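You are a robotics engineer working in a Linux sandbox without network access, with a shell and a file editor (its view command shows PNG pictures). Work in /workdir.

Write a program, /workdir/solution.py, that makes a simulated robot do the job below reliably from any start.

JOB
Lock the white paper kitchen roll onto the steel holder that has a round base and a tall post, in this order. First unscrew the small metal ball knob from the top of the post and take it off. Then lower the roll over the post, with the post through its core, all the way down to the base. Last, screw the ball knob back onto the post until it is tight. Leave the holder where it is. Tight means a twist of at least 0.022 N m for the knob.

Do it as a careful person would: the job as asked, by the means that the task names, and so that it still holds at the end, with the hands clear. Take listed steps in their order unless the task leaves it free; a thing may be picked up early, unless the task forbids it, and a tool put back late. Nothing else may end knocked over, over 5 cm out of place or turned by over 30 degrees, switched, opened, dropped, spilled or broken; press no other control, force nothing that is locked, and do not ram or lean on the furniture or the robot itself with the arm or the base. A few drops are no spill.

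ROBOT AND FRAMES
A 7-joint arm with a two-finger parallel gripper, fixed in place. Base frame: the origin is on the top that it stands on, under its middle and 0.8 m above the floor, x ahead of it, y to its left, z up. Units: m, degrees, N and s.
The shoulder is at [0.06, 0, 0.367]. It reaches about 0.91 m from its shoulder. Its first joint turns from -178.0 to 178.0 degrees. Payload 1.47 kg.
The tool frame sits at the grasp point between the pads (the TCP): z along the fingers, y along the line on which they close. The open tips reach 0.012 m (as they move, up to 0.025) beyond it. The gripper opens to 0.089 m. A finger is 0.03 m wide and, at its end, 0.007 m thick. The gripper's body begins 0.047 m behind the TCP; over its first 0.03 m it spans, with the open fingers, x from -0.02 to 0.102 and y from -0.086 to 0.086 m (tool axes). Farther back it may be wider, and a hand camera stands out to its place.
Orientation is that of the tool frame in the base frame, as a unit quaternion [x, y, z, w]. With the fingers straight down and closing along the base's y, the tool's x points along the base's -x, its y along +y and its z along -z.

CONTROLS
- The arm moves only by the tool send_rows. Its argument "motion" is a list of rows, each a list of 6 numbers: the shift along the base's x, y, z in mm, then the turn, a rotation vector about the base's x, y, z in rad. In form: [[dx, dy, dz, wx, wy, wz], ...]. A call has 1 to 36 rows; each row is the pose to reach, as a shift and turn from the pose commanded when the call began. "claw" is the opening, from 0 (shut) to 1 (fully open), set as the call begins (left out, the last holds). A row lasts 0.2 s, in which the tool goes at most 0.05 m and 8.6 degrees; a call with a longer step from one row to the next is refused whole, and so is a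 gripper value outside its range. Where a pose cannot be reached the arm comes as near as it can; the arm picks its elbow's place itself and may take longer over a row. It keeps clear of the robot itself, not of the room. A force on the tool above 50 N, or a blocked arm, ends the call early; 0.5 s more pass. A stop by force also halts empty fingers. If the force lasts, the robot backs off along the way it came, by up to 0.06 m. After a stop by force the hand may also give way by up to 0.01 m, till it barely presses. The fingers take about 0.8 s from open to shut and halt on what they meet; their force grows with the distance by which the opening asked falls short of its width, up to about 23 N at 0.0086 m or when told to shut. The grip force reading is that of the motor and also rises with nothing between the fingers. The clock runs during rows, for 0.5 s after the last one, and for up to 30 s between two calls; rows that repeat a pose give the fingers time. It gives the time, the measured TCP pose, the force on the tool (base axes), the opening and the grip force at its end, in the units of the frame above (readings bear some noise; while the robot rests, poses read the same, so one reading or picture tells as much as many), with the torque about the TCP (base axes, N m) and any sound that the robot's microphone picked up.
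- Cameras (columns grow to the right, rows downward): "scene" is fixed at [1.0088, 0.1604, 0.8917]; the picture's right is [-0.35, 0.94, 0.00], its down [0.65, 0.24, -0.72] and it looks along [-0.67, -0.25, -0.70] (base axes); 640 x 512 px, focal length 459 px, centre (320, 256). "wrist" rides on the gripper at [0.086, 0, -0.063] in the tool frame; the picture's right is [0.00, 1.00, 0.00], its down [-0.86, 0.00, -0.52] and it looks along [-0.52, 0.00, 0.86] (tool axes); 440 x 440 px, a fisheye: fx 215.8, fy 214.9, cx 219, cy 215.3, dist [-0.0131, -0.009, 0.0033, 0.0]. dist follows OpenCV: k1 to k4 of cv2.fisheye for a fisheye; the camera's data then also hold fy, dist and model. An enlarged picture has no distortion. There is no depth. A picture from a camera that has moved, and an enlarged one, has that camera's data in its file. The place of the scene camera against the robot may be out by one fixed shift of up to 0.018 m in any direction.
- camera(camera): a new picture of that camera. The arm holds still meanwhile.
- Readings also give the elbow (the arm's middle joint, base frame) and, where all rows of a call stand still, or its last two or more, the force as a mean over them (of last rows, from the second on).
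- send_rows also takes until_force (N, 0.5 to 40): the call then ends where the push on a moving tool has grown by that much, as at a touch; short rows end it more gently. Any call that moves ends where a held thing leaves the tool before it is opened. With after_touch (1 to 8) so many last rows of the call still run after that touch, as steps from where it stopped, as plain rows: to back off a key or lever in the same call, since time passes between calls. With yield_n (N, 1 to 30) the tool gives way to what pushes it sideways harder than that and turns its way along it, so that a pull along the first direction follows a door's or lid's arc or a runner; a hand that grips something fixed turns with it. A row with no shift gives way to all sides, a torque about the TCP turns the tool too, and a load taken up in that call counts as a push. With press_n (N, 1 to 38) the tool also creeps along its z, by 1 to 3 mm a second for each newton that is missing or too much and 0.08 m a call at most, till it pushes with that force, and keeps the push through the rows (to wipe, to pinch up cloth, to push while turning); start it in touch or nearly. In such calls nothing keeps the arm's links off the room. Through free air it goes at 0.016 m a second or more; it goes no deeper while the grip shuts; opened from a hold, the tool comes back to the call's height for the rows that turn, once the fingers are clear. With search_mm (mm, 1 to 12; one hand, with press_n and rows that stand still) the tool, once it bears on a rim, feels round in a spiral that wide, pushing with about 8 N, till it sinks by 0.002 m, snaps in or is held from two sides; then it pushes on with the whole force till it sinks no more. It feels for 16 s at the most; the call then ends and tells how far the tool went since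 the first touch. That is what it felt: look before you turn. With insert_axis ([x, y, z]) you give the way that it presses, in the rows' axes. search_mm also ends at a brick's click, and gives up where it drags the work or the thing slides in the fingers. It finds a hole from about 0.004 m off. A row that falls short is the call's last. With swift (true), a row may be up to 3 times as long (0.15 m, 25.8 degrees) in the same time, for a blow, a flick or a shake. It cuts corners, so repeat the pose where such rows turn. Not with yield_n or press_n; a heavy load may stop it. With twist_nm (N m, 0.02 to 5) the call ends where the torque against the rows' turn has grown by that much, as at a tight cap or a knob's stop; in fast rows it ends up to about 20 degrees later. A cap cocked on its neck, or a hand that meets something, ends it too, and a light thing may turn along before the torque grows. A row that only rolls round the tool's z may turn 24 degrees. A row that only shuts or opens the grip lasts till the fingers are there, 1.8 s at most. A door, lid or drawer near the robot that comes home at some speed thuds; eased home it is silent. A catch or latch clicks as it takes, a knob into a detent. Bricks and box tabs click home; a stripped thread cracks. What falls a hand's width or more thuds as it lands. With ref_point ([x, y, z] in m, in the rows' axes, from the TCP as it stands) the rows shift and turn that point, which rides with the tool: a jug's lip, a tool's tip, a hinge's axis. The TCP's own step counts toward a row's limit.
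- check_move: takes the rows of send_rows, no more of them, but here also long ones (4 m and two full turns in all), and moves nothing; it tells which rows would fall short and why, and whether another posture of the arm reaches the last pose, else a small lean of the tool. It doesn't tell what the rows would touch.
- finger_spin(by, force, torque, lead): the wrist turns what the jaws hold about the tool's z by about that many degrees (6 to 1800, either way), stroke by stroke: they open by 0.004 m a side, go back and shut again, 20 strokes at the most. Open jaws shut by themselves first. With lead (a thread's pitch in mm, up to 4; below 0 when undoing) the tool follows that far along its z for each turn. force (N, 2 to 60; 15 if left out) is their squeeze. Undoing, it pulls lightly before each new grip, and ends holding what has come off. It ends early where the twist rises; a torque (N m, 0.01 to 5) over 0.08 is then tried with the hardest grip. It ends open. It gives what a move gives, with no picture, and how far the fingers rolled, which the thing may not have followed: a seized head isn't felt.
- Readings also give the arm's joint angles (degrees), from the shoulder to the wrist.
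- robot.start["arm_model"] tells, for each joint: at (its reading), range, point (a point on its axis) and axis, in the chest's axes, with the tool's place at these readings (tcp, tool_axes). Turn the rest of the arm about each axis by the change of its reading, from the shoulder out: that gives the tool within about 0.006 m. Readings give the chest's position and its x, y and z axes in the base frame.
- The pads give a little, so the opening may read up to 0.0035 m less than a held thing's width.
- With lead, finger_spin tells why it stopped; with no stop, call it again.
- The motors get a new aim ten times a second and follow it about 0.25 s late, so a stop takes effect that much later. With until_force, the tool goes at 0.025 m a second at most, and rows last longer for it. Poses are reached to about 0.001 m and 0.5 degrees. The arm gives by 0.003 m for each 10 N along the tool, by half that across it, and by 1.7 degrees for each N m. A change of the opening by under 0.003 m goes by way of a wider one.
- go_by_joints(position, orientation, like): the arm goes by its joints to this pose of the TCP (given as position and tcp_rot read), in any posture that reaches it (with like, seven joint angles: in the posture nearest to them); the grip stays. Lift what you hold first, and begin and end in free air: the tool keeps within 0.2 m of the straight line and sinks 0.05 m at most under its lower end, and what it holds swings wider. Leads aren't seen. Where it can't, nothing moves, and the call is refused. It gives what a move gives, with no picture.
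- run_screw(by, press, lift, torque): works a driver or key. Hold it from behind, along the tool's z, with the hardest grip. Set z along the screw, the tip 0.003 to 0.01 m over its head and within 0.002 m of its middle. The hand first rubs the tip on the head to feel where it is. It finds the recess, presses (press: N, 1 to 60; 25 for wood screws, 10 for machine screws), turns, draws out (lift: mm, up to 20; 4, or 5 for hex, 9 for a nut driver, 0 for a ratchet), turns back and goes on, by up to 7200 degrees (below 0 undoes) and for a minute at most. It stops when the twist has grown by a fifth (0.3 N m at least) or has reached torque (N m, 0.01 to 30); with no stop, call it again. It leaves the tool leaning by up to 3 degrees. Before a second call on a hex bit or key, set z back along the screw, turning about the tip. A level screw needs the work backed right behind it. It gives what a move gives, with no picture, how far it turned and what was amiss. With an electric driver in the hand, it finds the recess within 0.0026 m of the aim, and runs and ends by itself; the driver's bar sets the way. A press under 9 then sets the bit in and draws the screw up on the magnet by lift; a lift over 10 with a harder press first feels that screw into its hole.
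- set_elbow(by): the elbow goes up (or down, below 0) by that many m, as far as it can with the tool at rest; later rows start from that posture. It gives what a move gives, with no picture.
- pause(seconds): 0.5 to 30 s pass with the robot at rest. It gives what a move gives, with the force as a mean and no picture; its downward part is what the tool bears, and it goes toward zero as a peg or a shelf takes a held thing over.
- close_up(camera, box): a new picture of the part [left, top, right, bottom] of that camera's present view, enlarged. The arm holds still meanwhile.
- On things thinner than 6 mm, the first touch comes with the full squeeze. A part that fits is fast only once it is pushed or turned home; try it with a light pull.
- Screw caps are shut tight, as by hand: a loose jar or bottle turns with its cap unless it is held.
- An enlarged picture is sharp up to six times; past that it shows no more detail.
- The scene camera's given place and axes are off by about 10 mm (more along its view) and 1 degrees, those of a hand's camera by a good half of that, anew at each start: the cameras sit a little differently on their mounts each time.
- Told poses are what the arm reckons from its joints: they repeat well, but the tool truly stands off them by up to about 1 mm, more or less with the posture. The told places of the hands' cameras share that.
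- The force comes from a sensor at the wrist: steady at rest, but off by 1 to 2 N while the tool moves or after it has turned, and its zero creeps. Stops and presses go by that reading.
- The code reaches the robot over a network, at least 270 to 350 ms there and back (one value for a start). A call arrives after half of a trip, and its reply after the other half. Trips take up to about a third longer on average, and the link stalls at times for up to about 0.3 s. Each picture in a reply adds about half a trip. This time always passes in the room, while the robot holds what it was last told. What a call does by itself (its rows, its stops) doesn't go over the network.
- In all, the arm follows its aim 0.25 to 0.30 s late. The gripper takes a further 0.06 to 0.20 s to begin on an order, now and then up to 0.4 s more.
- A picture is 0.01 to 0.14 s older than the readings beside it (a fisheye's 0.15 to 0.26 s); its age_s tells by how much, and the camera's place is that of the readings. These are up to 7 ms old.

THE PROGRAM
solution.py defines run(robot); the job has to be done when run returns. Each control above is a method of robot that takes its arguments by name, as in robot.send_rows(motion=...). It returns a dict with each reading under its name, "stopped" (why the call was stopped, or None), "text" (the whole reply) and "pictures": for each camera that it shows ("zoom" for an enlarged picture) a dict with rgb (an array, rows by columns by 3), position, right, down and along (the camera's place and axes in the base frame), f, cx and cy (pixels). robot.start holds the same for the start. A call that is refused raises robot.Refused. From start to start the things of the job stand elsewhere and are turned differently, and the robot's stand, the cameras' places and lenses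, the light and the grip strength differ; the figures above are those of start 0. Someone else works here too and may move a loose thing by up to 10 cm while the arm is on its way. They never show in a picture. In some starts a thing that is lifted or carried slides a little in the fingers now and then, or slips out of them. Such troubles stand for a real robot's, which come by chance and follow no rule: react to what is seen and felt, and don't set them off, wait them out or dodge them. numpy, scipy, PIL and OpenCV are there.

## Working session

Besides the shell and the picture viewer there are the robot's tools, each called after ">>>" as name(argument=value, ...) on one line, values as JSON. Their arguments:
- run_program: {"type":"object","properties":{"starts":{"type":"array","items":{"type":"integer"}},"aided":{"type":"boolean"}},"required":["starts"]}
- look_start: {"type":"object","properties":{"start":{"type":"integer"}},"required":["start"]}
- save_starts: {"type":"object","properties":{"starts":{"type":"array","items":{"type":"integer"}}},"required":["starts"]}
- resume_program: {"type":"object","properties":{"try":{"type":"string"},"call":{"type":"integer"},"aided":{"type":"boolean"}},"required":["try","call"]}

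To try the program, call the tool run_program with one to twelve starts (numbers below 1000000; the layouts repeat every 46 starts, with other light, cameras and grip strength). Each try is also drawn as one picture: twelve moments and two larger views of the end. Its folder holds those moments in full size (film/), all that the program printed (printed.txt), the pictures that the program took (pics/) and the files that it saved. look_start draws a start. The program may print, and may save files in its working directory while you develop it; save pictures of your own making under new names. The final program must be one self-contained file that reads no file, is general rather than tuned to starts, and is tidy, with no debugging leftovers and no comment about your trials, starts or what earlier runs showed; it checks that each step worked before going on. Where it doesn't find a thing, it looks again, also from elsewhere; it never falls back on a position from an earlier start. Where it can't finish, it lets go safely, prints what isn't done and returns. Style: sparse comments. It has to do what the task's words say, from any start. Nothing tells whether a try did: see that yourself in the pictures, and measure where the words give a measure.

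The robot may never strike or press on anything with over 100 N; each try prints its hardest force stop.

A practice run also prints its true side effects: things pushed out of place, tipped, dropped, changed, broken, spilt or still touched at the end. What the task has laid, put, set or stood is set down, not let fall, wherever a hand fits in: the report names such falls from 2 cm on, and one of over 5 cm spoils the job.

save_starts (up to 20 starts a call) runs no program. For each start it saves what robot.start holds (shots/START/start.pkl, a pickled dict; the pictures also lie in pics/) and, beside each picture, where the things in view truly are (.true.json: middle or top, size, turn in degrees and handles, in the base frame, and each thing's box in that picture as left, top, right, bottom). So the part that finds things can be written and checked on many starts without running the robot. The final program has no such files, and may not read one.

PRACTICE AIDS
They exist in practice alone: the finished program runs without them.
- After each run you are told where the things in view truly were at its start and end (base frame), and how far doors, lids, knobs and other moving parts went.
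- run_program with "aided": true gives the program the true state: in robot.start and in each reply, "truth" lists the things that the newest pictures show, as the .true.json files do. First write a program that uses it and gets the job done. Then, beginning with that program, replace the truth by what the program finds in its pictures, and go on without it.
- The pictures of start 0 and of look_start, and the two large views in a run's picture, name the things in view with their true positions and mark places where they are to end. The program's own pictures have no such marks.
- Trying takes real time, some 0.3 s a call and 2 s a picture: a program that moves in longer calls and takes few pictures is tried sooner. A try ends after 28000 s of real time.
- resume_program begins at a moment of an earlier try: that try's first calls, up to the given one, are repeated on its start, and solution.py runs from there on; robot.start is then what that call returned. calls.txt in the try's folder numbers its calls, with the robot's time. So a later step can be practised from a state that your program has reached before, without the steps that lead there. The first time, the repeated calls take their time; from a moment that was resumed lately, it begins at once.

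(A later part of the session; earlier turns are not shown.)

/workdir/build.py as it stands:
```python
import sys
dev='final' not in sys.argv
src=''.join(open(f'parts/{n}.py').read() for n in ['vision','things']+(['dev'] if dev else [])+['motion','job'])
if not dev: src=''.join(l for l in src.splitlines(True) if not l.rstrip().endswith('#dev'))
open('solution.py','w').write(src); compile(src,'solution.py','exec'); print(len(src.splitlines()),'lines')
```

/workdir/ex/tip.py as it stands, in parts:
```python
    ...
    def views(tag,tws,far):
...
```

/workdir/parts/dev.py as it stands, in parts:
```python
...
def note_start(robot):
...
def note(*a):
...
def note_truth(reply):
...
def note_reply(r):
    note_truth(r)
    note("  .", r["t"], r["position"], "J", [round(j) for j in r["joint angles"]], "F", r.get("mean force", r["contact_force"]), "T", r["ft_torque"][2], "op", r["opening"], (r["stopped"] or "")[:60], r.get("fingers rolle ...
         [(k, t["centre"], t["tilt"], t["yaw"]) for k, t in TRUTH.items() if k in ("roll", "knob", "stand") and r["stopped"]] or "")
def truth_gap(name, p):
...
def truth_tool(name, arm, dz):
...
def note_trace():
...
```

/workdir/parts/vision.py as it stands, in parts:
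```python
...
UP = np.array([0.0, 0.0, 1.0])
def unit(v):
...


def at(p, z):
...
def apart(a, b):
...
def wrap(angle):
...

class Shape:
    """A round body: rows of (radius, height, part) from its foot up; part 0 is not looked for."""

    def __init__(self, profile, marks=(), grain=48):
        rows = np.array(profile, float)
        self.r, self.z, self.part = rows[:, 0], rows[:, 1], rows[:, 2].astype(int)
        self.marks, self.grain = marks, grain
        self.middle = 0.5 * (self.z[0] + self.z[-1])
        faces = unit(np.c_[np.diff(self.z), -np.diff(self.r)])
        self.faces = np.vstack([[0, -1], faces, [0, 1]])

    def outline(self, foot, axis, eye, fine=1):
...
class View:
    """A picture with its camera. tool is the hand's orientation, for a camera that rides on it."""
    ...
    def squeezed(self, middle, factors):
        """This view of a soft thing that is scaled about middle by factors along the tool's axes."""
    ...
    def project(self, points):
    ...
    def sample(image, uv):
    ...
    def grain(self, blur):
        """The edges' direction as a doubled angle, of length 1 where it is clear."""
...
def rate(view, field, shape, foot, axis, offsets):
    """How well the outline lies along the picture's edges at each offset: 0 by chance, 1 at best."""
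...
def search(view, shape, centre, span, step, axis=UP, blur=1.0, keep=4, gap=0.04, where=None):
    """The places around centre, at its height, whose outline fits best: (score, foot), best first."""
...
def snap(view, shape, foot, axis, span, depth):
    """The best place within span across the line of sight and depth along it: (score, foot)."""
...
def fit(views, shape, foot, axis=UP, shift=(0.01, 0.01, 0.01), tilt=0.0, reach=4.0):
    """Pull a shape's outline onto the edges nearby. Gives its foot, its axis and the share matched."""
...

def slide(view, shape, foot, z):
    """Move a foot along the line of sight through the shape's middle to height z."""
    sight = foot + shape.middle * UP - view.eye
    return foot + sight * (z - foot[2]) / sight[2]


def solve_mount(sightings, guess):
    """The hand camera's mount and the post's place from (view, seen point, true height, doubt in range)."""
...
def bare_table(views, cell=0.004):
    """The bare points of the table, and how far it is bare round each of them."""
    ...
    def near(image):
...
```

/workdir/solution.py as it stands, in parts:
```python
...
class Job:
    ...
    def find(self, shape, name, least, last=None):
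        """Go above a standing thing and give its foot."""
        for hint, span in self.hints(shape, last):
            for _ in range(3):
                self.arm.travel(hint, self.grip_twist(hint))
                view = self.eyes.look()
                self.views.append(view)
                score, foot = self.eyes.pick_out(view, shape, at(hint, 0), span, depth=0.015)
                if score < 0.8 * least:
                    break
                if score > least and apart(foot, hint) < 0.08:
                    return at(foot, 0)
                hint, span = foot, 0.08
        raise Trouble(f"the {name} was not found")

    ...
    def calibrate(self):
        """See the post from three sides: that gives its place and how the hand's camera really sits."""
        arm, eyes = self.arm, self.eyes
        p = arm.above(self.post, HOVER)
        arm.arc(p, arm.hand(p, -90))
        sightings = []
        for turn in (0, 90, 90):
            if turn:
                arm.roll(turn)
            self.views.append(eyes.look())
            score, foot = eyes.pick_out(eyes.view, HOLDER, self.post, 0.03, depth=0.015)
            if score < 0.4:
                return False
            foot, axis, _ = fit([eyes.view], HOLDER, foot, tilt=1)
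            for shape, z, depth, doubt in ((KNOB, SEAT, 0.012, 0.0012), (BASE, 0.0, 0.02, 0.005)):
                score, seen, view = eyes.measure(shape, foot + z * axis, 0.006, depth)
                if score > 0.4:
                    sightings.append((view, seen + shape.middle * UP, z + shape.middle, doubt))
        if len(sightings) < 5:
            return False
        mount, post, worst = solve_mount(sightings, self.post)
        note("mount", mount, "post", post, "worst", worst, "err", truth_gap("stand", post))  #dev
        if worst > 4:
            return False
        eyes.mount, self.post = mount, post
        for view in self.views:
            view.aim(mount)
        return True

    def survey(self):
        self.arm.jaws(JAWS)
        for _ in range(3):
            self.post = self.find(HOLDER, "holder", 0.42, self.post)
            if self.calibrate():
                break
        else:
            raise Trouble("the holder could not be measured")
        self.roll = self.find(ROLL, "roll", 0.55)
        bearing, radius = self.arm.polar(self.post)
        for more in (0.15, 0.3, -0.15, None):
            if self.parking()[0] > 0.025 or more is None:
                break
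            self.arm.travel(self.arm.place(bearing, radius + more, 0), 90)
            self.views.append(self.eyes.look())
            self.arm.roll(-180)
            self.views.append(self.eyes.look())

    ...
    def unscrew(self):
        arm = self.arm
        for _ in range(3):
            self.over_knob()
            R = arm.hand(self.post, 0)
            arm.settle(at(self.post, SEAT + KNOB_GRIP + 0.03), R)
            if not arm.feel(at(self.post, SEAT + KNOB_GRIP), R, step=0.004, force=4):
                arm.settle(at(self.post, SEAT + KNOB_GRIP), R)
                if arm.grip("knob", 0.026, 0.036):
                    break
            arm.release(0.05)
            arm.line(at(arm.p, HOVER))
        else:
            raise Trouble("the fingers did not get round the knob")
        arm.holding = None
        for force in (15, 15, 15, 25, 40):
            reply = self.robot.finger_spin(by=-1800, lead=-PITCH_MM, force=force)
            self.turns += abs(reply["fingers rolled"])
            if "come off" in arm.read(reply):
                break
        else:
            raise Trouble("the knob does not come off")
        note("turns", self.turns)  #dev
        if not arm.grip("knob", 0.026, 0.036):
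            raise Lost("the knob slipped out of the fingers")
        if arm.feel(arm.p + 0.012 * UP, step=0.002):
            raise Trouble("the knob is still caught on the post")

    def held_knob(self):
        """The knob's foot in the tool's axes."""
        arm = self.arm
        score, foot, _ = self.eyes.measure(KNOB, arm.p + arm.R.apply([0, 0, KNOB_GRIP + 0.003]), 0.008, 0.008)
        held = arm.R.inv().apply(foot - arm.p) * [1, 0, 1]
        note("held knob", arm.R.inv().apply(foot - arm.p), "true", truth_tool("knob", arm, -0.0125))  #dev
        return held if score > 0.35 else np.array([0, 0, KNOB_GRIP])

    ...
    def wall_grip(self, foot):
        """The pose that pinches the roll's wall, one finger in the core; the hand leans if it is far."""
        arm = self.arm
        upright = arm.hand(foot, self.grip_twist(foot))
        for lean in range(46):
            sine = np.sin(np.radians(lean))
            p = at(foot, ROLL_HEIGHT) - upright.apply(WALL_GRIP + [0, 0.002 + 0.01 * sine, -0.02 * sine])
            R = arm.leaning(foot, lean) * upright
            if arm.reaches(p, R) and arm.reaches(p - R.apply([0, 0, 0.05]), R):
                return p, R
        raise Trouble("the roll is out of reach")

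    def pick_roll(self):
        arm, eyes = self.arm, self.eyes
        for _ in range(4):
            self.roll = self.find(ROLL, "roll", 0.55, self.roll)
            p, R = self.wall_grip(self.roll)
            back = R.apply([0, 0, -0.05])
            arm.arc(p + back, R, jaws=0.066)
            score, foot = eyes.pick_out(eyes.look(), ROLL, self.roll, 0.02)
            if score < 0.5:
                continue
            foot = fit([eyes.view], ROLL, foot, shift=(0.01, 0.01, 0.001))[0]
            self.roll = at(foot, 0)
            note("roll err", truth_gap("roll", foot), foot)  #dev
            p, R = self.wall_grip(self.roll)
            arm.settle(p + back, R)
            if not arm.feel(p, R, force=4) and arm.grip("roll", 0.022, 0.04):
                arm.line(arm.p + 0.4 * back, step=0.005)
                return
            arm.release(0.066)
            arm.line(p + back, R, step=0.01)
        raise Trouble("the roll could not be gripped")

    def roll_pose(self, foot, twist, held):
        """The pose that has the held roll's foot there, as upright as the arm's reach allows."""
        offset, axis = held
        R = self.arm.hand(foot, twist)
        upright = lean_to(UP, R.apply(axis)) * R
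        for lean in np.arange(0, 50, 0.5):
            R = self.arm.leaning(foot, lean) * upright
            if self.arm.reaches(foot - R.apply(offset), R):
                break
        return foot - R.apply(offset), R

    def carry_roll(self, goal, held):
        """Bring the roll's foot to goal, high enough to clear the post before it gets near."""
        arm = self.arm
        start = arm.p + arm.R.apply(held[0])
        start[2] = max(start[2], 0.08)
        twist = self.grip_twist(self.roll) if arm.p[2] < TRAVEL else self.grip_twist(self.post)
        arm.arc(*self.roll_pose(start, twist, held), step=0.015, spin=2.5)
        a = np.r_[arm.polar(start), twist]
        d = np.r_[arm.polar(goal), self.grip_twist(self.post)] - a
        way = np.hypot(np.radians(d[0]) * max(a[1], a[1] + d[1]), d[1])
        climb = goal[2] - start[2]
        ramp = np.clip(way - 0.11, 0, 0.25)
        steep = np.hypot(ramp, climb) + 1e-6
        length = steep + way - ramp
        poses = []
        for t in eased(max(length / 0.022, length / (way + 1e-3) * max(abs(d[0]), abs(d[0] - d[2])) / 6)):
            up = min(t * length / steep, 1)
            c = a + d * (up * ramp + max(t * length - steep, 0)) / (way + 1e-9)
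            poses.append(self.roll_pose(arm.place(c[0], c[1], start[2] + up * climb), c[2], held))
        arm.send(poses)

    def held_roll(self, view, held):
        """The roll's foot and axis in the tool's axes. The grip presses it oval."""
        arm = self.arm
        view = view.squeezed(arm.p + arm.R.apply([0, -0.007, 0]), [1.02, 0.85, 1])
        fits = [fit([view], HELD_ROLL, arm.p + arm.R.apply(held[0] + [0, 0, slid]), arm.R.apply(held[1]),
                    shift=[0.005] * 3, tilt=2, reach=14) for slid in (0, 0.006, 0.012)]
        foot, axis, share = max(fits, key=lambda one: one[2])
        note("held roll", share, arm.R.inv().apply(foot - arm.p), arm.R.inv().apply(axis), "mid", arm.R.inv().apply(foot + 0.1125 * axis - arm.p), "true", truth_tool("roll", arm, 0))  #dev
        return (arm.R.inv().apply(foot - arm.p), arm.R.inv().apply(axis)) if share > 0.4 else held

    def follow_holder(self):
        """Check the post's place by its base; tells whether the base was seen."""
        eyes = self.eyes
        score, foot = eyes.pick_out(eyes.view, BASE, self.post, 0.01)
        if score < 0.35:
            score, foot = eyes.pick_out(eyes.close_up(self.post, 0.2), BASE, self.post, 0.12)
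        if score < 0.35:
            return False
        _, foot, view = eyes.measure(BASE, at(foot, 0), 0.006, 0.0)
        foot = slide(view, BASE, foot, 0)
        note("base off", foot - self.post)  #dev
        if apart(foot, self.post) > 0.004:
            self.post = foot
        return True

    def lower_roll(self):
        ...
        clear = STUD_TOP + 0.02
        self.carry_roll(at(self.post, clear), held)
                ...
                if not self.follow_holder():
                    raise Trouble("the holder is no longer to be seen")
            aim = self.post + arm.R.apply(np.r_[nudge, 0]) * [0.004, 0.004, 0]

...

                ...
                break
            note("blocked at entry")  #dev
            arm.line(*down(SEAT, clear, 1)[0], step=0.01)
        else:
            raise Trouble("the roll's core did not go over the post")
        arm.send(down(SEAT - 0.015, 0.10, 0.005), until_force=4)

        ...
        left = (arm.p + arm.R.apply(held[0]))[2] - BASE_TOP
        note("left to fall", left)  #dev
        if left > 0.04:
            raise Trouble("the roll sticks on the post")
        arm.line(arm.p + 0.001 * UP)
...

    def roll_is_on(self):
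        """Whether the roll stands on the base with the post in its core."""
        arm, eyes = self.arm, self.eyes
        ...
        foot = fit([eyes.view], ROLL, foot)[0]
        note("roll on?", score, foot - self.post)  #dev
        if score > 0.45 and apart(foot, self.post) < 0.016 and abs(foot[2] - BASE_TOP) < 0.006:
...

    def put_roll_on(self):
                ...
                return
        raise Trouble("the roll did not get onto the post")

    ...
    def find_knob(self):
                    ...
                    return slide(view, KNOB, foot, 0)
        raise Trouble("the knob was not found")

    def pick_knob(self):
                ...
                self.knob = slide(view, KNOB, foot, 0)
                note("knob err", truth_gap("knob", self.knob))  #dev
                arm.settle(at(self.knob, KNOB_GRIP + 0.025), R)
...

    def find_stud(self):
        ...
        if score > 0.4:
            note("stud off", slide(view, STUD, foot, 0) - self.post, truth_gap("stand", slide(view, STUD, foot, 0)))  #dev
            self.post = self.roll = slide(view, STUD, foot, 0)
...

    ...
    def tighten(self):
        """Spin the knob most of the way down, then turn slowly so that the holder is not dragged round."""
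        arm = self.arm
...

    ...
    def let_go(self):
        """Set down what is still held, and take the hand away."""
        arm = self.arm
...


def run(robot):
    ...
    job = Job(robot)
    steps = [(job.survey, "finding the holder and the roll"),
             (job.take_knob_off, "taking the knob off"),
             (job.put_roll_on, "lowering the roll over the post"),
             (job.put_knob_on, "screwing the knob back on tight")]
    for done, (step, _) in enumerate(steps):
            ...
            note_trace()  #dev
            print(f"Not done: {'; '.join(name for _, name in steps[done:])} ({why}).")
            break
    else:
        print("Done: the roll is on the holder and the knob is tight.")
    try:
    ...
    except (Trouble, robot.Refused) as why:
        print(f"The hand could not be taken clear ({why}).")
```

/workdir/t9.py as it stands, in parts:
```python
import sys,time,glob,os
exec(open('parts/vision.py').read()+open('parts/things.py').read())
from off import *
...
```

View /workdir/a.png

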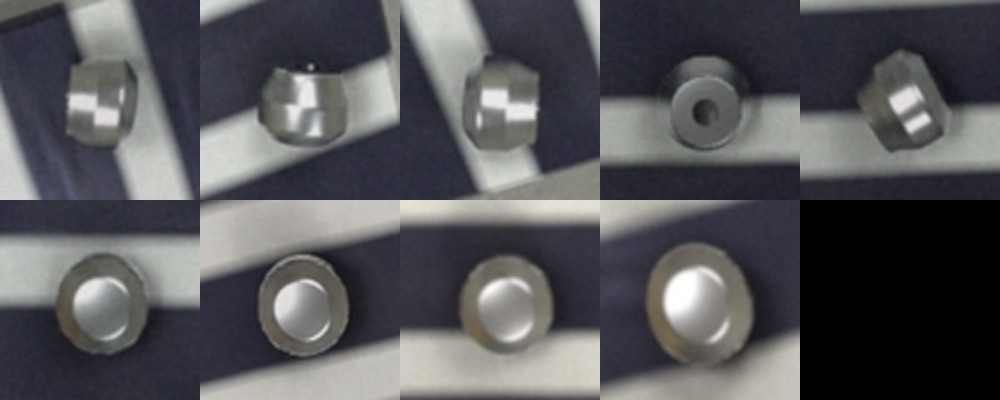

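```bash
cd /workdir && mkdir -p old && cp parts/*.py old/ && python3 - <<'E'
s=open('parts/vision.py').read()
s=s.replace('''class Shape:
    """A round body: rows of (radius, height, part) from its foot up; part 0 is not looked for."""

    def __init__(self, profile, marks=(), grain=48):''','''def compass(n):
    a = 2 * np.pi * np.arange(n) / n
    return np.c_[np.cos(a), np.sin(a), 0 * a]


def first(row):
    return row[0]


class Shape:
    """A round body: rows of (radius, height, part) from its foot up; part 0 is not looked for."""

    def __init__(self, profile, marks=(), grain=48):''')
s=s.replace('''def slide(view, shape, foot, z):
    """Move a foot along the line of sight through the shape's middle to height z."""
    sight = foot + shape.middle * UP - view.eye
    return foot + sight * (z - foot[2]) / sight[2]
''','''def refine(view, shape, foot, axis, **how):
    """Fit a guess and rate it: (score, middle, axis)."""
    foot, axis, _ = fit([view], shape, foot, axis, **how)
    score = rate(view, view.grain(0.9), shape, foot, axis, np.zeros((1, 3)))[0]
    return float(score), foot + shape.middle * axis, axis


def slide(view, point, z):
    """Move a point along the line of sight to height z."""
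    return view.eye + (point - view.eye) * (z - view.eye[2]) / (point[2] - view.eye[2])
''')
open('parts/vision.py','w').write(s)
E
cat > parts/things.py <<'E'


BASE_TOP, SEAT, STUD_TOP, THREAD_MM = 0.012, 0.263, 0.275, 1.25
ROLL_HEIGHT, ROLL_RADIUS, CORE_RADIUS = 0.225, 0.0488, 0.0197
BALL = [(0.0118, 0.0), (0.0160, 0.0102), (0.0160, 0.0197), (0.0102, 0.025)]
STAND = [(0.072, 0.0, 1), (0.071, 0.011, 1), (0.006, 0.014, 2), (0.006, 0.262, 0)]

KNOB = Shape([(r, z, 1) for r, z in BALL], marks=[(0.0045, -1e-4, 2)])
PLAIN_KNOB = Shape([(r, z, 1) for r, z in BALL])
BASE = Shape([(0.072, 0.0, 0), (0.069, BASE_TOP, 0)], marks=[(0.069, BASE_TOP + 1e-4, 1)])
STUD = Shape([(0.006, 0.245, 1), (0.006, 0.262, 1), (0.004, 0.264, 1), (0.004, STUD_TOP, 1)],
             marks=[(0.004, STUD_TOP + 1e-4, 2)])
HOLDER = Shape(STAND + [(r, z + SEAT, 3) for r, z in BALL], grain=32)
BARE_HOLDER = Shape(STAND, grain=32)
ROLL = Shape([(ROLL_RADIUS, 0.0, 1), (ROLL_RADIUS, ROLL_HEIGHT, 2)],
             marks=[(CORE_RADIUS, ROLL_HEIGHT + 1e-4, 3)], grain=32)
HELD_ROLL = Shape([(ROLL_RADIUS, 0.0, 1), (ROLL_RADIUS, 0.01, 2), (ROLL_RADIUS, ROLL_HEIGHT, 0)],
                  marks=[(ROLL_RADIUS, ROLL_HEIGHT + 1e-4, 3), (CORE_RADIUS, ROLL_HEIGHT + 1e-4, 4)])
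FALLEN_ROLL = Shape([(ROLL_RADIUS, 0.0, 1), (ROLL_RADIUS, 0.001, 2), (ROLL_RADIUS, ROLL_HEIGHT, 3)], grain=32)

JAWS = 0.089
TRAVEL = 0.40
HOVER = 0.33
KNOB_GRIP = 0.0265
WALL_GRIP = np.array([0.0, 0.032, 0.003])
PITCHES = (-22, 55)

# The hand as balls in the tool's axes: x, y, z, radius.
HAND = np.array([(0, side * y, z, r) for side in (1, -1) for y, z, r in
                 ((0.028, 0.008, 0.015), (0.035, -0.012, 0.016), (0.05, -0.035, 0.02),
                  (0.064, -0.062, 0.022), (0.032, -0.062, 0.022), (0.03, -0.09, 0.03))]
                + [(0, 0, -0.062, 0.022), (0.04, 0, -0.07, 0.022), (0.082, 0, -0.07, 0.025), (0, 0, -0.095, 0.036),
                   (0, 0, -0.125, 0.042), (0, 0, -0.16, 0.044), (0, 0, -0.2, 0.046), (0, 0, -0.24, 0.048)])
E
cat > parts/motion.py <<'E'


class Trouble(Exception):
    pass


class Lost(Trouble):
    def __init__(self, thing, place):
        super().__init__(f"the {thing} slipped out of the fingers")
        self.place = at(place, 0)


def lean_to(direction, start=-UP):
    """The smallest turn that takes start to direction."""
    hinge = np.cross(start, direction)
    return Rot.from_rotvec(unit(hinge) * np.arctan2(np.linalg.norm(hinge), start @ direction))


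def eased(rows):
    """Shares of a way that takes about so many rows, starting and ending gently."""
    n = int(np.ceil(rows)) + 2
    pace = np.minimum(np.minimum(np.arange(1, n + 1), np.arange(n, 0, -1)), 3)
    return list(np.cumsum(pace) / pace.sum()) + [1.0]


class Arm:
    """Moves in absolute poses. At a twist of 0 the hand's camera is on the side away from the robot."""

    def __init__(self, robot):
        self.robot = robot
        self.hub = np.array(robot.start["chest position"]) + robot.start["arm_model"]["point"][1]
        self.p = self.holding = None
        self.trail = []
        self.read(robot.start)

    def read(self, reply):
        before = self.p
        self.joints = reply["joint angles"]
        self.p = np.array(reply["position"], float)
        self.R = Rot.from_quat(reply["tcp_rot"])
        self.opening = reply["opening"]
        stopped = reply["stopped"] or ""
        note_reply(reply)  #dev
        if self.holding and (self.opening < 0.012 or "left the tool" in stopped):
            thing, self.holding = self.holding, None
            raise Lost(thing, 0.5 * (before + self.p))
        return stopped

    def polar(self, p):
        return np.degrees(np.arctan2(p[1] - self.hub[1], p[0] - self.hub[0])), apart(p, self.hub)

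    def place(self, bearing, radius, z):
        a = np.radians(bearing)
        return at(self.hub + radius * np.array([np.cos(a), np.sin(a), 0]), z)

    def outward(self, p):
        return unit((p - self.hub) * [1, 1, 0])

    def leaning(self, p, lean):
        """The turn that swings the fingers outward by lean degrees."""
        return Rot.from_rotvec(np.cross(self.outward(p), UP) * np.radians(lean))

    def hand(self, p, twist, pitch=0):
        """The hand's orientation at p; a pitch above 0 raises the camera's side."""
        upright = Rot.from_euler("z", self.polar(p)[0] + 180 - twist, degrees=True) * Rot.from_quat([0, 1, 0, 0])
        return upright * Rot.from_euler("y", pitch, degrees=True)

    def facing(self, p, direction):
        """The twist that has the camera on that side of the hand."""
        return wrap(self.polar(p)[0] - np.degrees(np.arctan2(direction[1], direction[0])))

    def split(self, p, R):
        """An orientation as twist and lean."""
        lean = lean_to(R.apply(UP))
        return self.facing(p, (lean.inv() * R).apply([1, 0, 0])), lean.as_rotvec()

    @property
    def twist(self):
        return self.joints[6] + wrap(self.split(self.p, self.R)[0] - self.joints[6])

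    def wrist(self, p, R):
        along, out = R.apply(UP), self.outward(p)
        return p - 0.247 * along - 0.076 * unit(out - (out @ along) * along)

    def reaches(self, p, R):
        return np.linalg.norm(self.wrist(p, R) - self.hub) < 0.637

    def above(self, p, z):
        """The place at height z nearest to p that the upright hand reaches."""
        bearing, radius = self.polar(p)
        farthest = 0.076 + np.sqrt(max(0.635 ** 2 - (z + 0.247 - self.hub[2]) ** 2, 0.04))
        return self.place(bearing, np.clip(radius, 0.15, farthest), z)

    def gap(self, way, R, pillars):
        """The least room that hand and forearm leave to upright (place, radius, top) things along a way."""
        wrist = self.wrist(way[-1], R)
        forearm = wrist + np.outer([0, 0.08, 0.16, 0.24], unit(self.hub + 0.3 * UP - wrist)) - way[-1]
        balls = np.vstack([R.apply(HAND[:, :3]), 0.5 * (forearm[0] - 0.16 * R.apply(UP)), forearm])
        radii = np.r_[HAND[:, 3], 0.055, 0.065, 0.05, 0.05, 0.05]
        balls = balls + np.linspace(way[:-1], way[1:], 10).reshape(-1, 1, 3)
        return min(np.min(np.hypot(np.maximum(apart(balls, place) - radius, 0), np.maximum(balls[..., 2] - top, 0))
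                          - radii) for place, radius, top in pillars)

    def rows(self, poses):
        return [np.r_[(p - self.p) * 1000, (R * self.R.inv()).as_rotvec()].tolist() for p, R in poses]

    def can_go(self, poses):
        text = self.robot.check_move(motion=self.rows(poses))["text"]
        note("check", text[:150])  #dev
        return "fall short" not in text

    def send(self, poses, jaws=None, **options):
        """Run through poses; gives the reason if a move that feels its way was stopped."""
        feeling = bool(options)
        if jaws is not None:
            options["claw"] = float(np.clip(jaws / JAWS, 0, 1))
        poses = dev_drop(self, poses)  #dev
        while poses:
            n = 1
            while n < min(36, len(poses)) and (poses[n][1] * self.R.inv()).magnitude() < 2.9:
                n += 1
            stopped = self.read(self.robot.send_rows(motion=self.rows(poses[:n]), **options))
            if "left the tool" in stopped:
                n = int(np.argmin(np.linalg.norm(np.array(self.rows(poses[:n])) * np.repeat([1, 300], 3), axis=1)))
            elif stopped and feeling or "press_n" in options:
                return stopped
            elif stopped:
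                raise Trouble(f"the arm was {stopped}")
            elif np.linalg.norm(poses[n - 1][0] - self.p) > 0.015:
                raise Trouble("the arm did not get where it was sent")
            poses = poses[n:]
        return ""

    def line(self, p, R=None, step=0.02, spin=6.0, hold=1, **options):
        turn = np.zeros(3) if R is None else (R * self.R.inv()).as_rotvec()
        n = int(np.ceil(max(np.linalg.norm(p - self.p) / step, np.degrees(np.linalg.norm(turn)) / spin, 1)))
        parts = [(i + 1) / n for i in range(n)] + [1.0] * hold
        return self.send([(self.p + t * (p - self.p), Rot.from_rotvec(t * turn) * self.R) for t in parts], **options)

    def arc(self, p, R, step=0.03, spin=6.0, **options):
        """Round the robot's front to a pose, easing in and out and never winding the wrist up."""
        a = np.r_[self.polar(self.p), self.p[2], self.twist, self.split(self.p, self.R)[1]]
        twist, lean = self.split(p, R)
        d = np.r_[self.polar(p), p[2], twist, lean] - a
        length = np.hypot(np.radians(d[0]) * max(a[1], a[1] + d[1]), np.hypot(d[1], d[2]))
        angle = abs(d[0] - d[3]) + np.degrees(np.linalg.norm(d[4:]))
        poses = []
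        for t in eased(max(length / step, angle / spin, abs(d[0]) / spin)):
            c = a + t * d
            q = self.place(*c[:3])
            poses.append((q, Rot.from_rotvec(c[4:]) * self.hand(q, c[3])))
        return self.send(poses, **options)

    def roll(self, by, pivot=None, spin=18.0, **options):
        """Turn the hand clockwise, seen from above, about the upright through pivot."""
        pivot = self.p if pivot is None else pivot
        n = int(np.ceil(abs(by) / spin)) or 1
        turns = [Rot.from_euler("z", -by * min(i / n, 1), degrees=True) for i in range(1, n + 2)]
        return self.send([(pivot + turn.apply(self.p - pivot), turn * self.R) for turn in turns], **options)

    def by_joints(self, p, twist):
        """To an upright pose with the elbow up, if there is a way."""
        try:
            stopped = self.read(self.robot.go_by_joints(
                position=p.tolist(), orientation=self.hand(p, twist).as_quat().tolist(),
                like=[float(self.polar(p)[0]), 0, 0, 100, 0, 100, float(twist)]))
        except self.robot.Refused:
            note("by_joints refused", p, twist)  #dev
            return False
        if stopped:
            raise Trouble(f"the arm was {stopped}")
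        return True

    def rise(self):
        """Back up the way that the hand came down, and upright to a height that clears everything."""
        while self.trail:
            p, R = self.trail.pop()
            if p[2] > self.p[2]:
                self.line(p, R)
        z = HOVER if self.holding == "knob" else TRAVEL
        if self.p[2] < z - 0.005 or self.R.apply(UP)[2] > -0.98:
            p = self.above(self.p, max(z, self.p[2]))
            self.arc(p, self.hand(p, np.clip(self.twist, -170, 170)))
        return z

    def travel(self, p, twist):
        """Over everything on the table to the place above p."""
        goal = self.above(p, self.rise())
        if not self.holding:
            if self.by_joints(goal, twist):
                return
            bearing = self.polar(self.p)[0]
            if abs(bearing) > 110:
                # Behind the mast: draw the hand in and pass inside it.
                for radius in (0.3, 0.15):
                    any(self.by_joints(self.place(bearing + more, radius, 0.5), 0) for more in (0, 30, -30))
                self.by_joints(self.place(np.clip(bearing, -80, 80), 0.15, 0.5), 0)
                if self.by_joints(goal, twist):
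                    return
        self.arc(goal, self.hand(goal, twist))

    def settle(self, p, R):
        for _ in range(2):
            if np.linalg.norm(p - self.p) > 0.0005 or (R * self.R.inv()).magnitude() > 0.006:
                self.line(p, R, step=0.006, spin=3.0)

    def feel(self, p, R=None, step=0.005, force=3.0):
        """Toward a pose till something is touched; tells whether it was."""
        return bool(self.line(p, R, step=step, spin=2.0, until_force=force))

    def jaws(self, width):
        self.send([(self.p, self.R)] * 6, jaws=width)

    def grip(self, thing, least, most):
        """Shut the fingers; they open again unless they meet something of that width."""
        width = self.opening
        self.jaws(0)
        if least < self.opening < most:
            self.holding = thing
        else:
            self.jaws(max(width, 0.045))
        return bool(self.holding)

    def release(self, width):
        self.holding = None
        self.jaws(width)


class Eyes:
    def __init__(self, arm):
        self.arm, self.robot = arm, arm.robot
        self.mount = np.zeros(6)
        self.view = None

    def scene(self):
        return View(self.robot.camera(camera="scene")["pictures"]["scene"])

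    def look(self):
        reply = self.robot.camera(camera="wrist")
        note_truth(reply)  #dev
        self.view = View(reply["pictures"]["wrist"], self.arm.R, self.mount)
        return self.view

    def close_up(self, point, radius):
        """An enlarged picture of what lies within radius of a point in the last view."""
        size = len(self.view.rgb)
        half = int(np.clip(self.view.pic["f"] * radius / np.linalg.norm(point - self.view.eye), 36, 0.3 * size))
        u, v = np.clip(self.view.project(point), half, size - half).astype(int).tolist()
        reply = self.robot.close_up(camera="wrist", box=[u - half, v - half, u + half, v + half])
        return View(reply["pictures"]["zoom"], self.arm.R, self.mount)

    def pick_out(self, view, shape, centre, span, depth=0.006):
        """The likeliest place of an upright thing within span of centre: (score, foot)."""
        step = max(2 * np.linalg.norm(centre + shape.z[-1] * UP - view.eye) / view.pic["f"], span / 150)
        found = search(view, shape, centre, span, step, blur=1.2, gap=0.015)
        best = max((snap(view, shape, foot, UP, 2 * step, depth) for _, foot in found),
                   key=first, default=(0.0, centre))
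        note("pick_out", name_of(shape), [round(f[0], 2) for f in found], round(best[0], 2), best[1])  #dev
        return best

    def measure(self, shape, foot, span, depth):
        """An upright thing's middle from a close-up: (score, middle, that view)."""
        size = np.hypot(shape.r.max(), 0.5 * (shape.z[-1] - shape.z[0]))
        view = self.close_up(foot + shape.middle * UP, 1.25 * size + span)
        score, foot = snap(view, shape, foot, UP, span, depth)
        foot, _, share = fit([view], shape, foot, shift=[max(depth, 0.003)] * 3, reach=3)
        note("measure", name_of(shape), round(score, 2), round(share, 2), foot)  #dev
        return score, foot + shape.middle * UP, view

    def fallen_roll(self, centre, span):
        """The likeliest place of a roll on its side in the last view: (score, middle, axis)."""
        view = self.view
        tone = cv2.GaussianBlur(view.rgb.min(2).astype(np.float32), (0, 0), 1)
        white = (tone * view.valid / np.percentile(tone, 97)).astype(np.float32)
        step = 2 * np.linalg.norm(centre - view.eye) / view.pic["f"]
        found = []
        for axis in compass(48)[:24]:
            half = FALLEN_ROLL.middle * axis
            found += [(score, foot, axis) for score, foot in search(
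                view, FALLEN_ROLL, at(centre, ROLL_RADIUS) - half, span, step, axis, blur=1.5, keep=1,
                where=lambda p: view.sample(white, view.project(p + half + 0.02 * compass(8))).min() > 0.55)]
        best = max((refine(view, FALLEN_ROLL, foot, axis, shift=(0.01, 0.01, 0.004), tilt=4, reach=5)
                    for _, foot, axis in sorted(found, key=first)[-6:]), key=first, default=(0.0, centre, UP))
        note("fallen roll", *best, true_pose("roll"))  #dev
        return best

    def shiny_balls(self, centre, span):
        """The middles of grey, glinting, knob-sized things round centre, the likeliest first."""
        view = self.close_up(centre, span + 0.01)
        step = 2 * np.linalg.norm(centre - view.eye) / view.pic["f"]
        patch = np.mgrid[-3:4, -3:4].reshape(2, -1).T * 0.0028 @ view.axes[:2]
        found = []
        for score, foot in search(view, PLAIN_KNOB, centre, span, step, blur=1.2, keep=12, gap=0.02):
            middle = foot + KNOB.middle * UP
            rgb = view.sample(view.rgb, view.project(middle + patch))[0].astype(float)
            glint = np.ptp(np.percentile(rgb.mean(1), [10, 90])) / np.percentile(view.rgb, 95)
            colour = np.median(np.ptp(rgb, axis=1) / (rgb.max(1) + 20))
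            if score > 0.3 and glint > 0.15 and colour < 0.2:
                note("shiny", round(score, 2), round(glint, 2), round(colour, 2), middle)  #dev
                found.append(middle)
        return found

    def knob_pose(self, middle, span):
        """How a loose knob lies, from a close-up: (score, middle, axis from its hole to its top)."""
        view = self.close_up(middle, 0.025 + span)
        reach = max(0.002 * view.pic["f"] / np.linalg.norm(middle - view.eye), 3)
        score, middle, axis = max((refine(view, KNOB, snap(view, KNOB, middle - KNOB.middle * a, a, span, 0.02)[1], a,
                                          shift=[0.006] * 3, tilt=2 if a[2] else 8, reach=reach)
                                   for a in [UP, -UP, *compass(16)]), key=first)
        note("knob pose", round(score, 2), middle, axis, true_pose("knob"))  #dev
        return score, middle, unit(axis * (UP if abs(axis[2]) > 0.7 else 1 - UP))
E
cat > parts/job.py <<'E'


def knob_rest(axis):
    """The height of the knob's middle over what it rests on."""
    return KNOB.middle if axis[2] else KNOB.r.max()


def knob_tcp(middle, rest, R):
    """The place of a hand round the knob, with the fingertips just clear of what it rests on."""
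    along = R.apply(UP)
    cos, sin = -along[2], np.hypot(*along[:2])
    return middle - along * (0.002 + (KNOB_GRIP - 0.002) * cos + 0.015 * sin - rest) / cos


def tipping(axis, R):
    """The pitch of the hand at which a knob gripped like this would be upright."""
    x, _, z = R.inv().apply(axis)
    return np.degrees(np.arctan2(x + 1e-9, -z))


class Job:
    def __init__(self, robot):
        self.robot = robot
        self.arm = Arm(robot)
        self.eyes = Eyes(self.arm)
        self.views = []
        self.post = self.roll = None
        self.knob = None  # its place while it is off the post
        self.fallen = False
        self.landmarks = [HOLDER]  # what shows where the post is
        self.turns = 0.0

    # Finding things

    def roll_twist(self, p):
        return 0 if apart(p, self.arm.hub) < 0.27 else -90

    def hints(self, shape, last):
        """Places worth a look, as (place, span, twist): where it last was, what the scene camera shows, all round."""
        arm = self.arm
        if last is not None:
            yield from ((last, 0.16, self.roll_twist(last)), (last, 0.45, -90), (last, 0.45, 90))
        hub = at(arm.hub, 0)
        found = search(self.eyes.scene(), shape, hub, 0.92, 0.004, blur=1.2, keep=3, gap=0.1,
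                       where=lambda p: abs(arm.polar(p)[0]) < 125 and apart(p, hub) > 0.12)
        note("scene", [(round(s, 2), f) for s, f in found])  #dev
        yield from ((foot, 0.16, self.roll_twist(foot)) for score, foot in found if score > 0.33)
        for bearing in sorted(range(-100, 101, 40), key=lambda b: abs(b - arm.polar(arm.p)[0])):
            for radius in (0.33, 0.68):
                yield arm.place(bearing, radius, 0), 0.3, -90

    def find(self, shape, last=None):
        """Go above the holder or the roll: its place and its axis."""
        name, least = ("roll", 0.55) if shape is ROLL else ("holder", 0.42)
        for hint, span, twist in self.hints(shape, last):
            for _ in range(3):
                self.arm.travel(hint, twist)
                self.views.append(self.eyes.look())
                score, foot = self.eyes.pick_out(self.eyes.view, shape, at(hint, 0), span, depth=0.015)
                score, place, axis = score, at(foot, 0), UP
                if shape is ROLL and score < least:
                    score, place, axis = max((score, place, axis), self.eyes.fallen_roll(hint, span), key=first)
                if score < 0.8 * least:
                    break
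                if score > least and apart(place, hint) < 0.08:
                    return place, axis
                again = apart(place, hint) < 0.03
                hint, span, twist = at(place, 0), 0.08, wrap(twist + 90) % 180 - 90 if again else twist
        raise Trouble(f"the {name} was not found")

    def calibrate(self):
        """See the post from three sides: that gives its place and how the hand's camera really sits."""
        arm, eyes = self.arm, self.eyes
        p = arm.above(self.post, HOVER)
        arm.arc(p, arm.hand(p, -90))
        sightings = []
        for turn in (0, 90, 90):
            if turn:
                arm.roll(turn)
            self.views.append(eyes.look())
            score, foot = eyes.pick_out(eyes.view, HOLDER, self.post, 0.03, depth=0.015)
            if score < 0.33:
                return False
            foot, axis, _ = fit([eyes.view], HOLDER, foot, tilt=1)
            for shape, z, depth, doubt in ((KNOB, SEAT, 0.012, 0.0012), (BASE, 0.0, 0.02, 0.005)):
                score, seen, view = eyes.measure(shape, foot + z * axis, 0.006, depth)
                if score > 0.4:
                    sightings.append((view, seen, z + shape.middle, doubt))
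        if len(sightings) < 5:
            return False
        mount, post, worst = solve_mount(sightings, self.post)
        note("mount", mount, "post", post, "worst", worst, "err", truth_gap("stand", post))  #dev
        if worst > 4:
            return False
        eyes.mount, self.post = mount, post
        for view in self.views:
            view.aim(mount)
        return True

    def survey(self):
        arm = self.arm
        arm.jaws(JAWS)
        for _ in range(4):
            self.post = self.find(HOLDER, self.post)[0]
            if self.calibrate():
                break
        else:
            raise Trouble("the holder could not be measured")
        self.roll = self.find(ROLL)[0]
        bearing, radius = arm.polar(self.post)
        for more in (0.15, 0.3, -0.15):
            if self.parking(size=0.06):
                break
            arm.travel(arm.place(bearing, radius + more, 0), 90)
            self.views.append(self.eyes.look())
            arm.roll(-180)
            self.views.append(self.eyes.look())

    def over_post(self, twist):
        """Hover over the post, following it if it has been moved. Gives the height of the knob if that is on it."""
        arm, eyes = self.arm, self.eyes
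        for attempt, landmark in enumerate([None, None] + 2 * self.landmarks):
            if landmark:
                self.post = at(self.find(landmark, self.post)[0], 0)
            p = at(self.post, HOVER)
            if apart(arm.p, p) > 0.05:
                arm.travel(p, twist)
            arm.arc(p, arm.hand(p, twist + 60 * (attempt % 2)), jaws=None if arm.holding else JAWS)
            eyes.look()
            span = 0.016 if attempt else 0.008
            knob = stud = (0.0,)
            if not arm.holding:
                knob = eyes.measure(KNOB, at(self.post, SEAT + 0.004), span, 0.01)
            if knob[0] < 0.6:
                stud = eyes.measure(STUD, self.post, span, 0.003)
            if knob[0] > max(stud[0], 0.45):
                height = knob[1][2] - KNOB.middle
                height = SEAT if height < SEAT + 0.003 else height
                seen = at(slide(knob[2], knob[1], height + KNOB.middle), 0)
                note("on post", height, seen - self.post, truth_gap("stand", seen))  #dev
                if apart(seen, self.post) > 0.0012:
                    self.post = seen
                return height
            if stud[0] > 0.4:
                note("stud off", at(slide(stud[2], stud[1], STUD.middle), 0) - self.post, truth_gap("stand", slide(stud[2], stud[1], STUD.middle)))  #dev
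                self.post = at(slide(stud[2], stud[1], STUD.middle), 0)
                return None
        raise Trouble("the top of the post was not seen")

    # Going down among the things

    def pillars(self, girth=0.006):
        post = [(self.post, girth, STUD_TOP)]
        return post if self.fallen else post + [(self.roll, ROLL_RADIUS, ROLL_HEIGHT + BASE_TOP)]

    def bare_spots(self, size, shun):
        """(cost, place) with so much bare table round it, and away from the (place, distance) in shun."""
        points, room = bare_table(self.views)
        radius = apart(points, self.arm.hub)
        margin = np.min([room - size, radius - 0.24, 0.68 - radius] + [apart(points, p) - d for p, d in shun], 0)
        cost = 0.8 * apart(points, self.post) - 20 * np.minimum(margin, 0.07)
        spots = []
        while len(spots) < 16 and (margin > 0).any():
            best = np.argmin(np.where(margin > 0, cost, np.inf))
            spots.append((cost[best], points[best]))
            margin[apart(points, points[best]) < 0.04] = -1
        return spots

    def approach(self, plans):
        """Go to the first point of the cheapest (cost, R, way) that the hand fits along; gives R and the way."""
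        arm, eyes = self.arm, self.eyes
        plans = [(cost, R, [arm.above(way[0], TRAVEL if self.fallen else HOVER)] + way)
                 for cost, R, way in plans if all(arm.reaches(p, R) for p in way)]
        for _ in range(10):
            gaps = [arm.gap(way, R, self.pillars()) for _, R, way in plans]
            if max(gaps, default=0) <= 0:
                break
            costs = [plan[0] - 40 * min(gap, 0.025) if gap > 0 else np.inf for plan, gap in zip(plans, gaps)]
            note("approach", len(plans), min(costs), gaps[np.argmin(costs)])  #dev
            _, R, way = plans.pop(np.argmin(costs))
            note("   ", arm.split(way[0], R), way[-1])  #dev
            arm.travel(way[0], np.clip(arm.split(way[0], R)[0], -170, 170))
            if not self.fallen:
                score, foot = eyes.pick_out(eyes.look(), ROLL, self.roll, 0.13)
                self.roll = at(foot, 0) if score > 0.5 else self.roll
            if arm.gap(way, R, self.pillars()) > 0 and arm.can_go([(p, R) for p in way]):
                arm.line(way[0], R, spin=3.0)
                arm.trail = [(way[0], R), (way[1], R)]
                if not arm.feel(way[1], R, force=5):
                    return R, way[1:]
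        raise Trouble("there is no room for the hand")

    # The knob

    def close_on_knob(self, p, R):
        arm = self.arm
        arm.line(p - R.apply([0, 0, 0.04]), R, step=0.015, hold=4, jaws=0.05)
        if arm.feel(p, R, step=0.004, force=4):
            return False
        arm.settle(p, R)
        return arm.grip("knob", 0.021, 0.037)

    def unscrew(self, height):
        arm = self.arm
        if not self.close_on_knob(at(self.post, height + KNOB_GRIP), arm.hand(self.post, 0)):
            return False
        arm.holding = None
        for force in (15, 15, 15, 15, 15, 25, 40):
            reply = self.robot.finger_spin(by=-1800, lead=-THREAD_MM, force=force)
            if HOLDER in self.landmarks:
                self.turns += abs(reply["fingers rolled"])
            if "come off" in arm.read(reply):
                break
        else:
            raise Trouble("the knob does not come off")
        note("turns", self.turns)  #dev
        if not arm.grip("knob", 0.026, 0.037):
            return False
        if arm.feel(arm.p + 0.012 * UP, step=0.002):
            arm.release(0.05)
            return False
        self.knob = self.post
        if HOLDER in self.landmarks:
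            self.landmarks = [BARE_HOLDER]
        return True

    def resting(self, middle, axis, doubt):
        """The knob's middle, put right if it is about as high as the table, the base or the roll would have it."""
        level = BASE_TOP if apart(middle, self.post) < 0.071 else 0.0
        z = knob_rest(axis) + level + ROLL_HEIGHT * (middle[2] > 0.2)
        return slide(self.eyes.view, middle, z) if abs(middle[2] - z) < doubt else middle

    def knob_sightings(self):
        """Look round where the knob was last, ever wider; gives (middle, axis) of what looks like it."""
        arm, eyes = self.arm, self.eyes
        hints = [self.knob, *(self.knob + 0.2 * compass(6)), *(self.knob + 0.42 * compass(11))]
        if apart(self.knob, self.post) < 0.3:
            hints[1:1] = [at(self.roll, ROLL_HEIGHT + BASE_TOP), *(self.post + 0.1 * compass(4))]
        for hint in hints:
            bearing, radius = arm.polar(hint)
            if abs(bearing) > 120 or not 0.1 < radius < 0.92:
                continue
            arm.travel(hint, np.clip(arm.facing(hint, hint - self.post), -90, 90))
            stud = unit(at(self.post, STUD_TOP) - eyes.look().eye)
            balls = [p for p in eyes.shiny_balls(hint, 0.06 if hint[2] else 0.15)
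                     if np.linalg.norm(unit(p - eyes.view.eye) - stud) > 0.03]
            seen = sorted((eyes.knob_pose(p, 0.005) for p in balls[:3]), key=first, reverse=True)
            yield from [(self.resting(middle, axis, 0.04), axis) for score, middle, axis in seen if score > 0.5]

    def knob_grips(self, middle, axis):
        """Plans to grip a loose knob; those cost least that soonest have it square in the fingers."""
        arm = self.arm
        twists = list(range(-150, 151, 30)) + ([] if axis[2] else [arm.facing(middle, s * axis) for s in (1, -1)])
        plans = []
        for twist in np.clip(twists, -170, 170):
            for pitch in (0, -12, PITCHES[0], 20, 35):
                R = arm.hand(middle, twist, pitch)
                tipped = tipping(axis, R)
                cost = (1.2 * (abs(tipped) > 3) + abs(tipped - np.clip(tipped, *PITCHES)) / 60
                        + 3 * abs(R.inv().apply(axis)[1]) + abs(pitch) / 200 + abs(twist) / 1000)
                p = knob_tcp(middle, knob_rest(axis), R)
                plans.append((cost, R, [p - R.apply([0, 0, 0.05]), p]))
        return plans

    def pick_knob(self):
        """Grip the loose knob; gives how it is tipped in the fingers, or None."""
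        for middle, axis in self.knob_sightings():
            for _ in range(3):
                R, _ = self.approach(self.knob_grips(middle, axis))
                self.eyes.look()
                score, seen, seen_axis = self.eyes.knob_pose(middle, 0.008)
                if score < 0.5:
                    break
                seen = self.resting(seen, seen_axis, 0.005)
                note("knob err", seen - TRUTH["knob"]["centre"] if TRUTH else "")  #dev
                agrees = seen_axis @ axis > 0.95 and np.linalg.norm(seen - middle) < 0.012
                middle, axis, self.knob = seen, seen_axis, at(seen, 0)
                if agrees:
                    return tipping(axis, R) if self.close_on_knob(knob_tcp(middle, knob_rest(axis), R), R) else None
        raise Trouble("the knob was not found")

    def take_knob(self):
        """Grip the knob, on the post or off it; gives how it is tipped in the fingers, or None."""
        if self.knob is None or apart(self.knob, self.post) < 0.06:
            height = self.over_post(0)
            if height is not None:
                return 0.0 if self.unscrew(height) else None
            self.knob = self.post
        return self.pick_knob()

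    def with_knob(self, use):
        """Get the knob square into the fingers, however it lies, and use it."""
        for _ in range(10):
            try:
                tipped = self.take_knob()
                if tipped is not None and abs(tipped) > 3:
                    self.park(np.clip(tipped, *PITCHES))
                elif tipped is not None and use():
                    return
            except Lost as lost:
                print(f"Looking for the knob: {lost}.")
                note("LOST", lost.place)  #dev
                self.knob = lost.place
            self.arm.rise()
        raise Trouble("the knob could not be handled")

    def parking(self, pitch=0, size=0.04):
        """Plans to stand the knob on bare table, where the hand still fits once the roll is on."""
        plans = []
        for cost, spot in self.bare_spots(size, [(self.post, 0.13), (self.roll, 0.13)]):
            for twist in (0, -45, 45, -90, 90) if pitch < 25 else (-90, 90, -60, 60):
                R = self.arm.hand(spot, twist, pitch)
                p = knob_tcp(at(spot, KNOB.middle), KNOB.middle, R)
                way = [p + 0.014 * UP, p - 0.008 * UP]
                gap = self.arm.gap(way, R, self.pillars(girth=0.06))
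                if gap > 0.005:
                    plans.append((cost - 20 * min(gap, 0.04) + abs(twist) / 1000, R, way))
        return plans

    def park(self, pitch=0):
        arm = self.arm
        plans = self.parking(pitch)
        while True:
            R, way = self.approach(plans)
            if arm.feel(way[1], R, step=0.001):
                break
            plans = [plan for plan in plans if apart(plan[2][1], way[1]) > 0.03]
        arm.line(arm.p + 0.0007 * UP)
        arm.release(0.05)
        self.knob = at(arm.p + R.apply([0, 0, 0.014]), 0)
        arm.rise()
        return True

    def held_knob(self):
        """The knob's foot in the tool's axes."""
        arm = self.arm
        score, middle, _ = self.eyes.measure(KNOB, arm.p + arm.R.apply([0, 0, KNOB_GRIP + 0.003]), 0.008, 0.008)
        held = arm.R.inv().apply(middle - KNOB.middle * UP - arm.p)
        note("held knob", held, "true", truth_tool("knob", arm, -0.0125))  #dev
        return held * [1, 0, 1] if score > 0.35 else np.array([0, 0, KNOB_GRIP])

    def seat_knob(self):
        """Set the knob on the stud and catch the thread; a light pull tells whether it has caught."""
        arm = self.arm
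        for twist in (-45, -90, 0):
            self.over_post(twist)
            held = self.held_knob()
            R = arm.hand(self.post, arm.twist)
            aim = self.post - R.apply(held)
            arm.settle(aim + (STUD_TOP + 0.006) * UP, R)
            if arm.feel(aim + (SEAT + 0.002) * UP, R, step=0.0008, force=2.5):
                note("touched at", arm.p[2] - held[2])  #dev
                if arm.p[2] - held[2] > STUD_TOP - 0.0025:
                    arm.send([(arm.p, arm.R)] * 3, press_n=5, search_mm=4)
                arm.roll(90, arm.p + arm.R.apply(held), spin=8)
                seated = arm.p
                if arm.feel(seated + 0.005 * UP, step=0.0006, force=2.5):
                    arm.line(seated)
                    arm.release(0.05)
                    self.knob = None
                    return True
            arm.line(at(arm.p, HOVER), step=0.01)
        return False

    def tighten(self):
        """Spin the knob most of the way down, then turn slowly so that the holder is not dragged round."""
        arm = self.arm
        arm.holding = None
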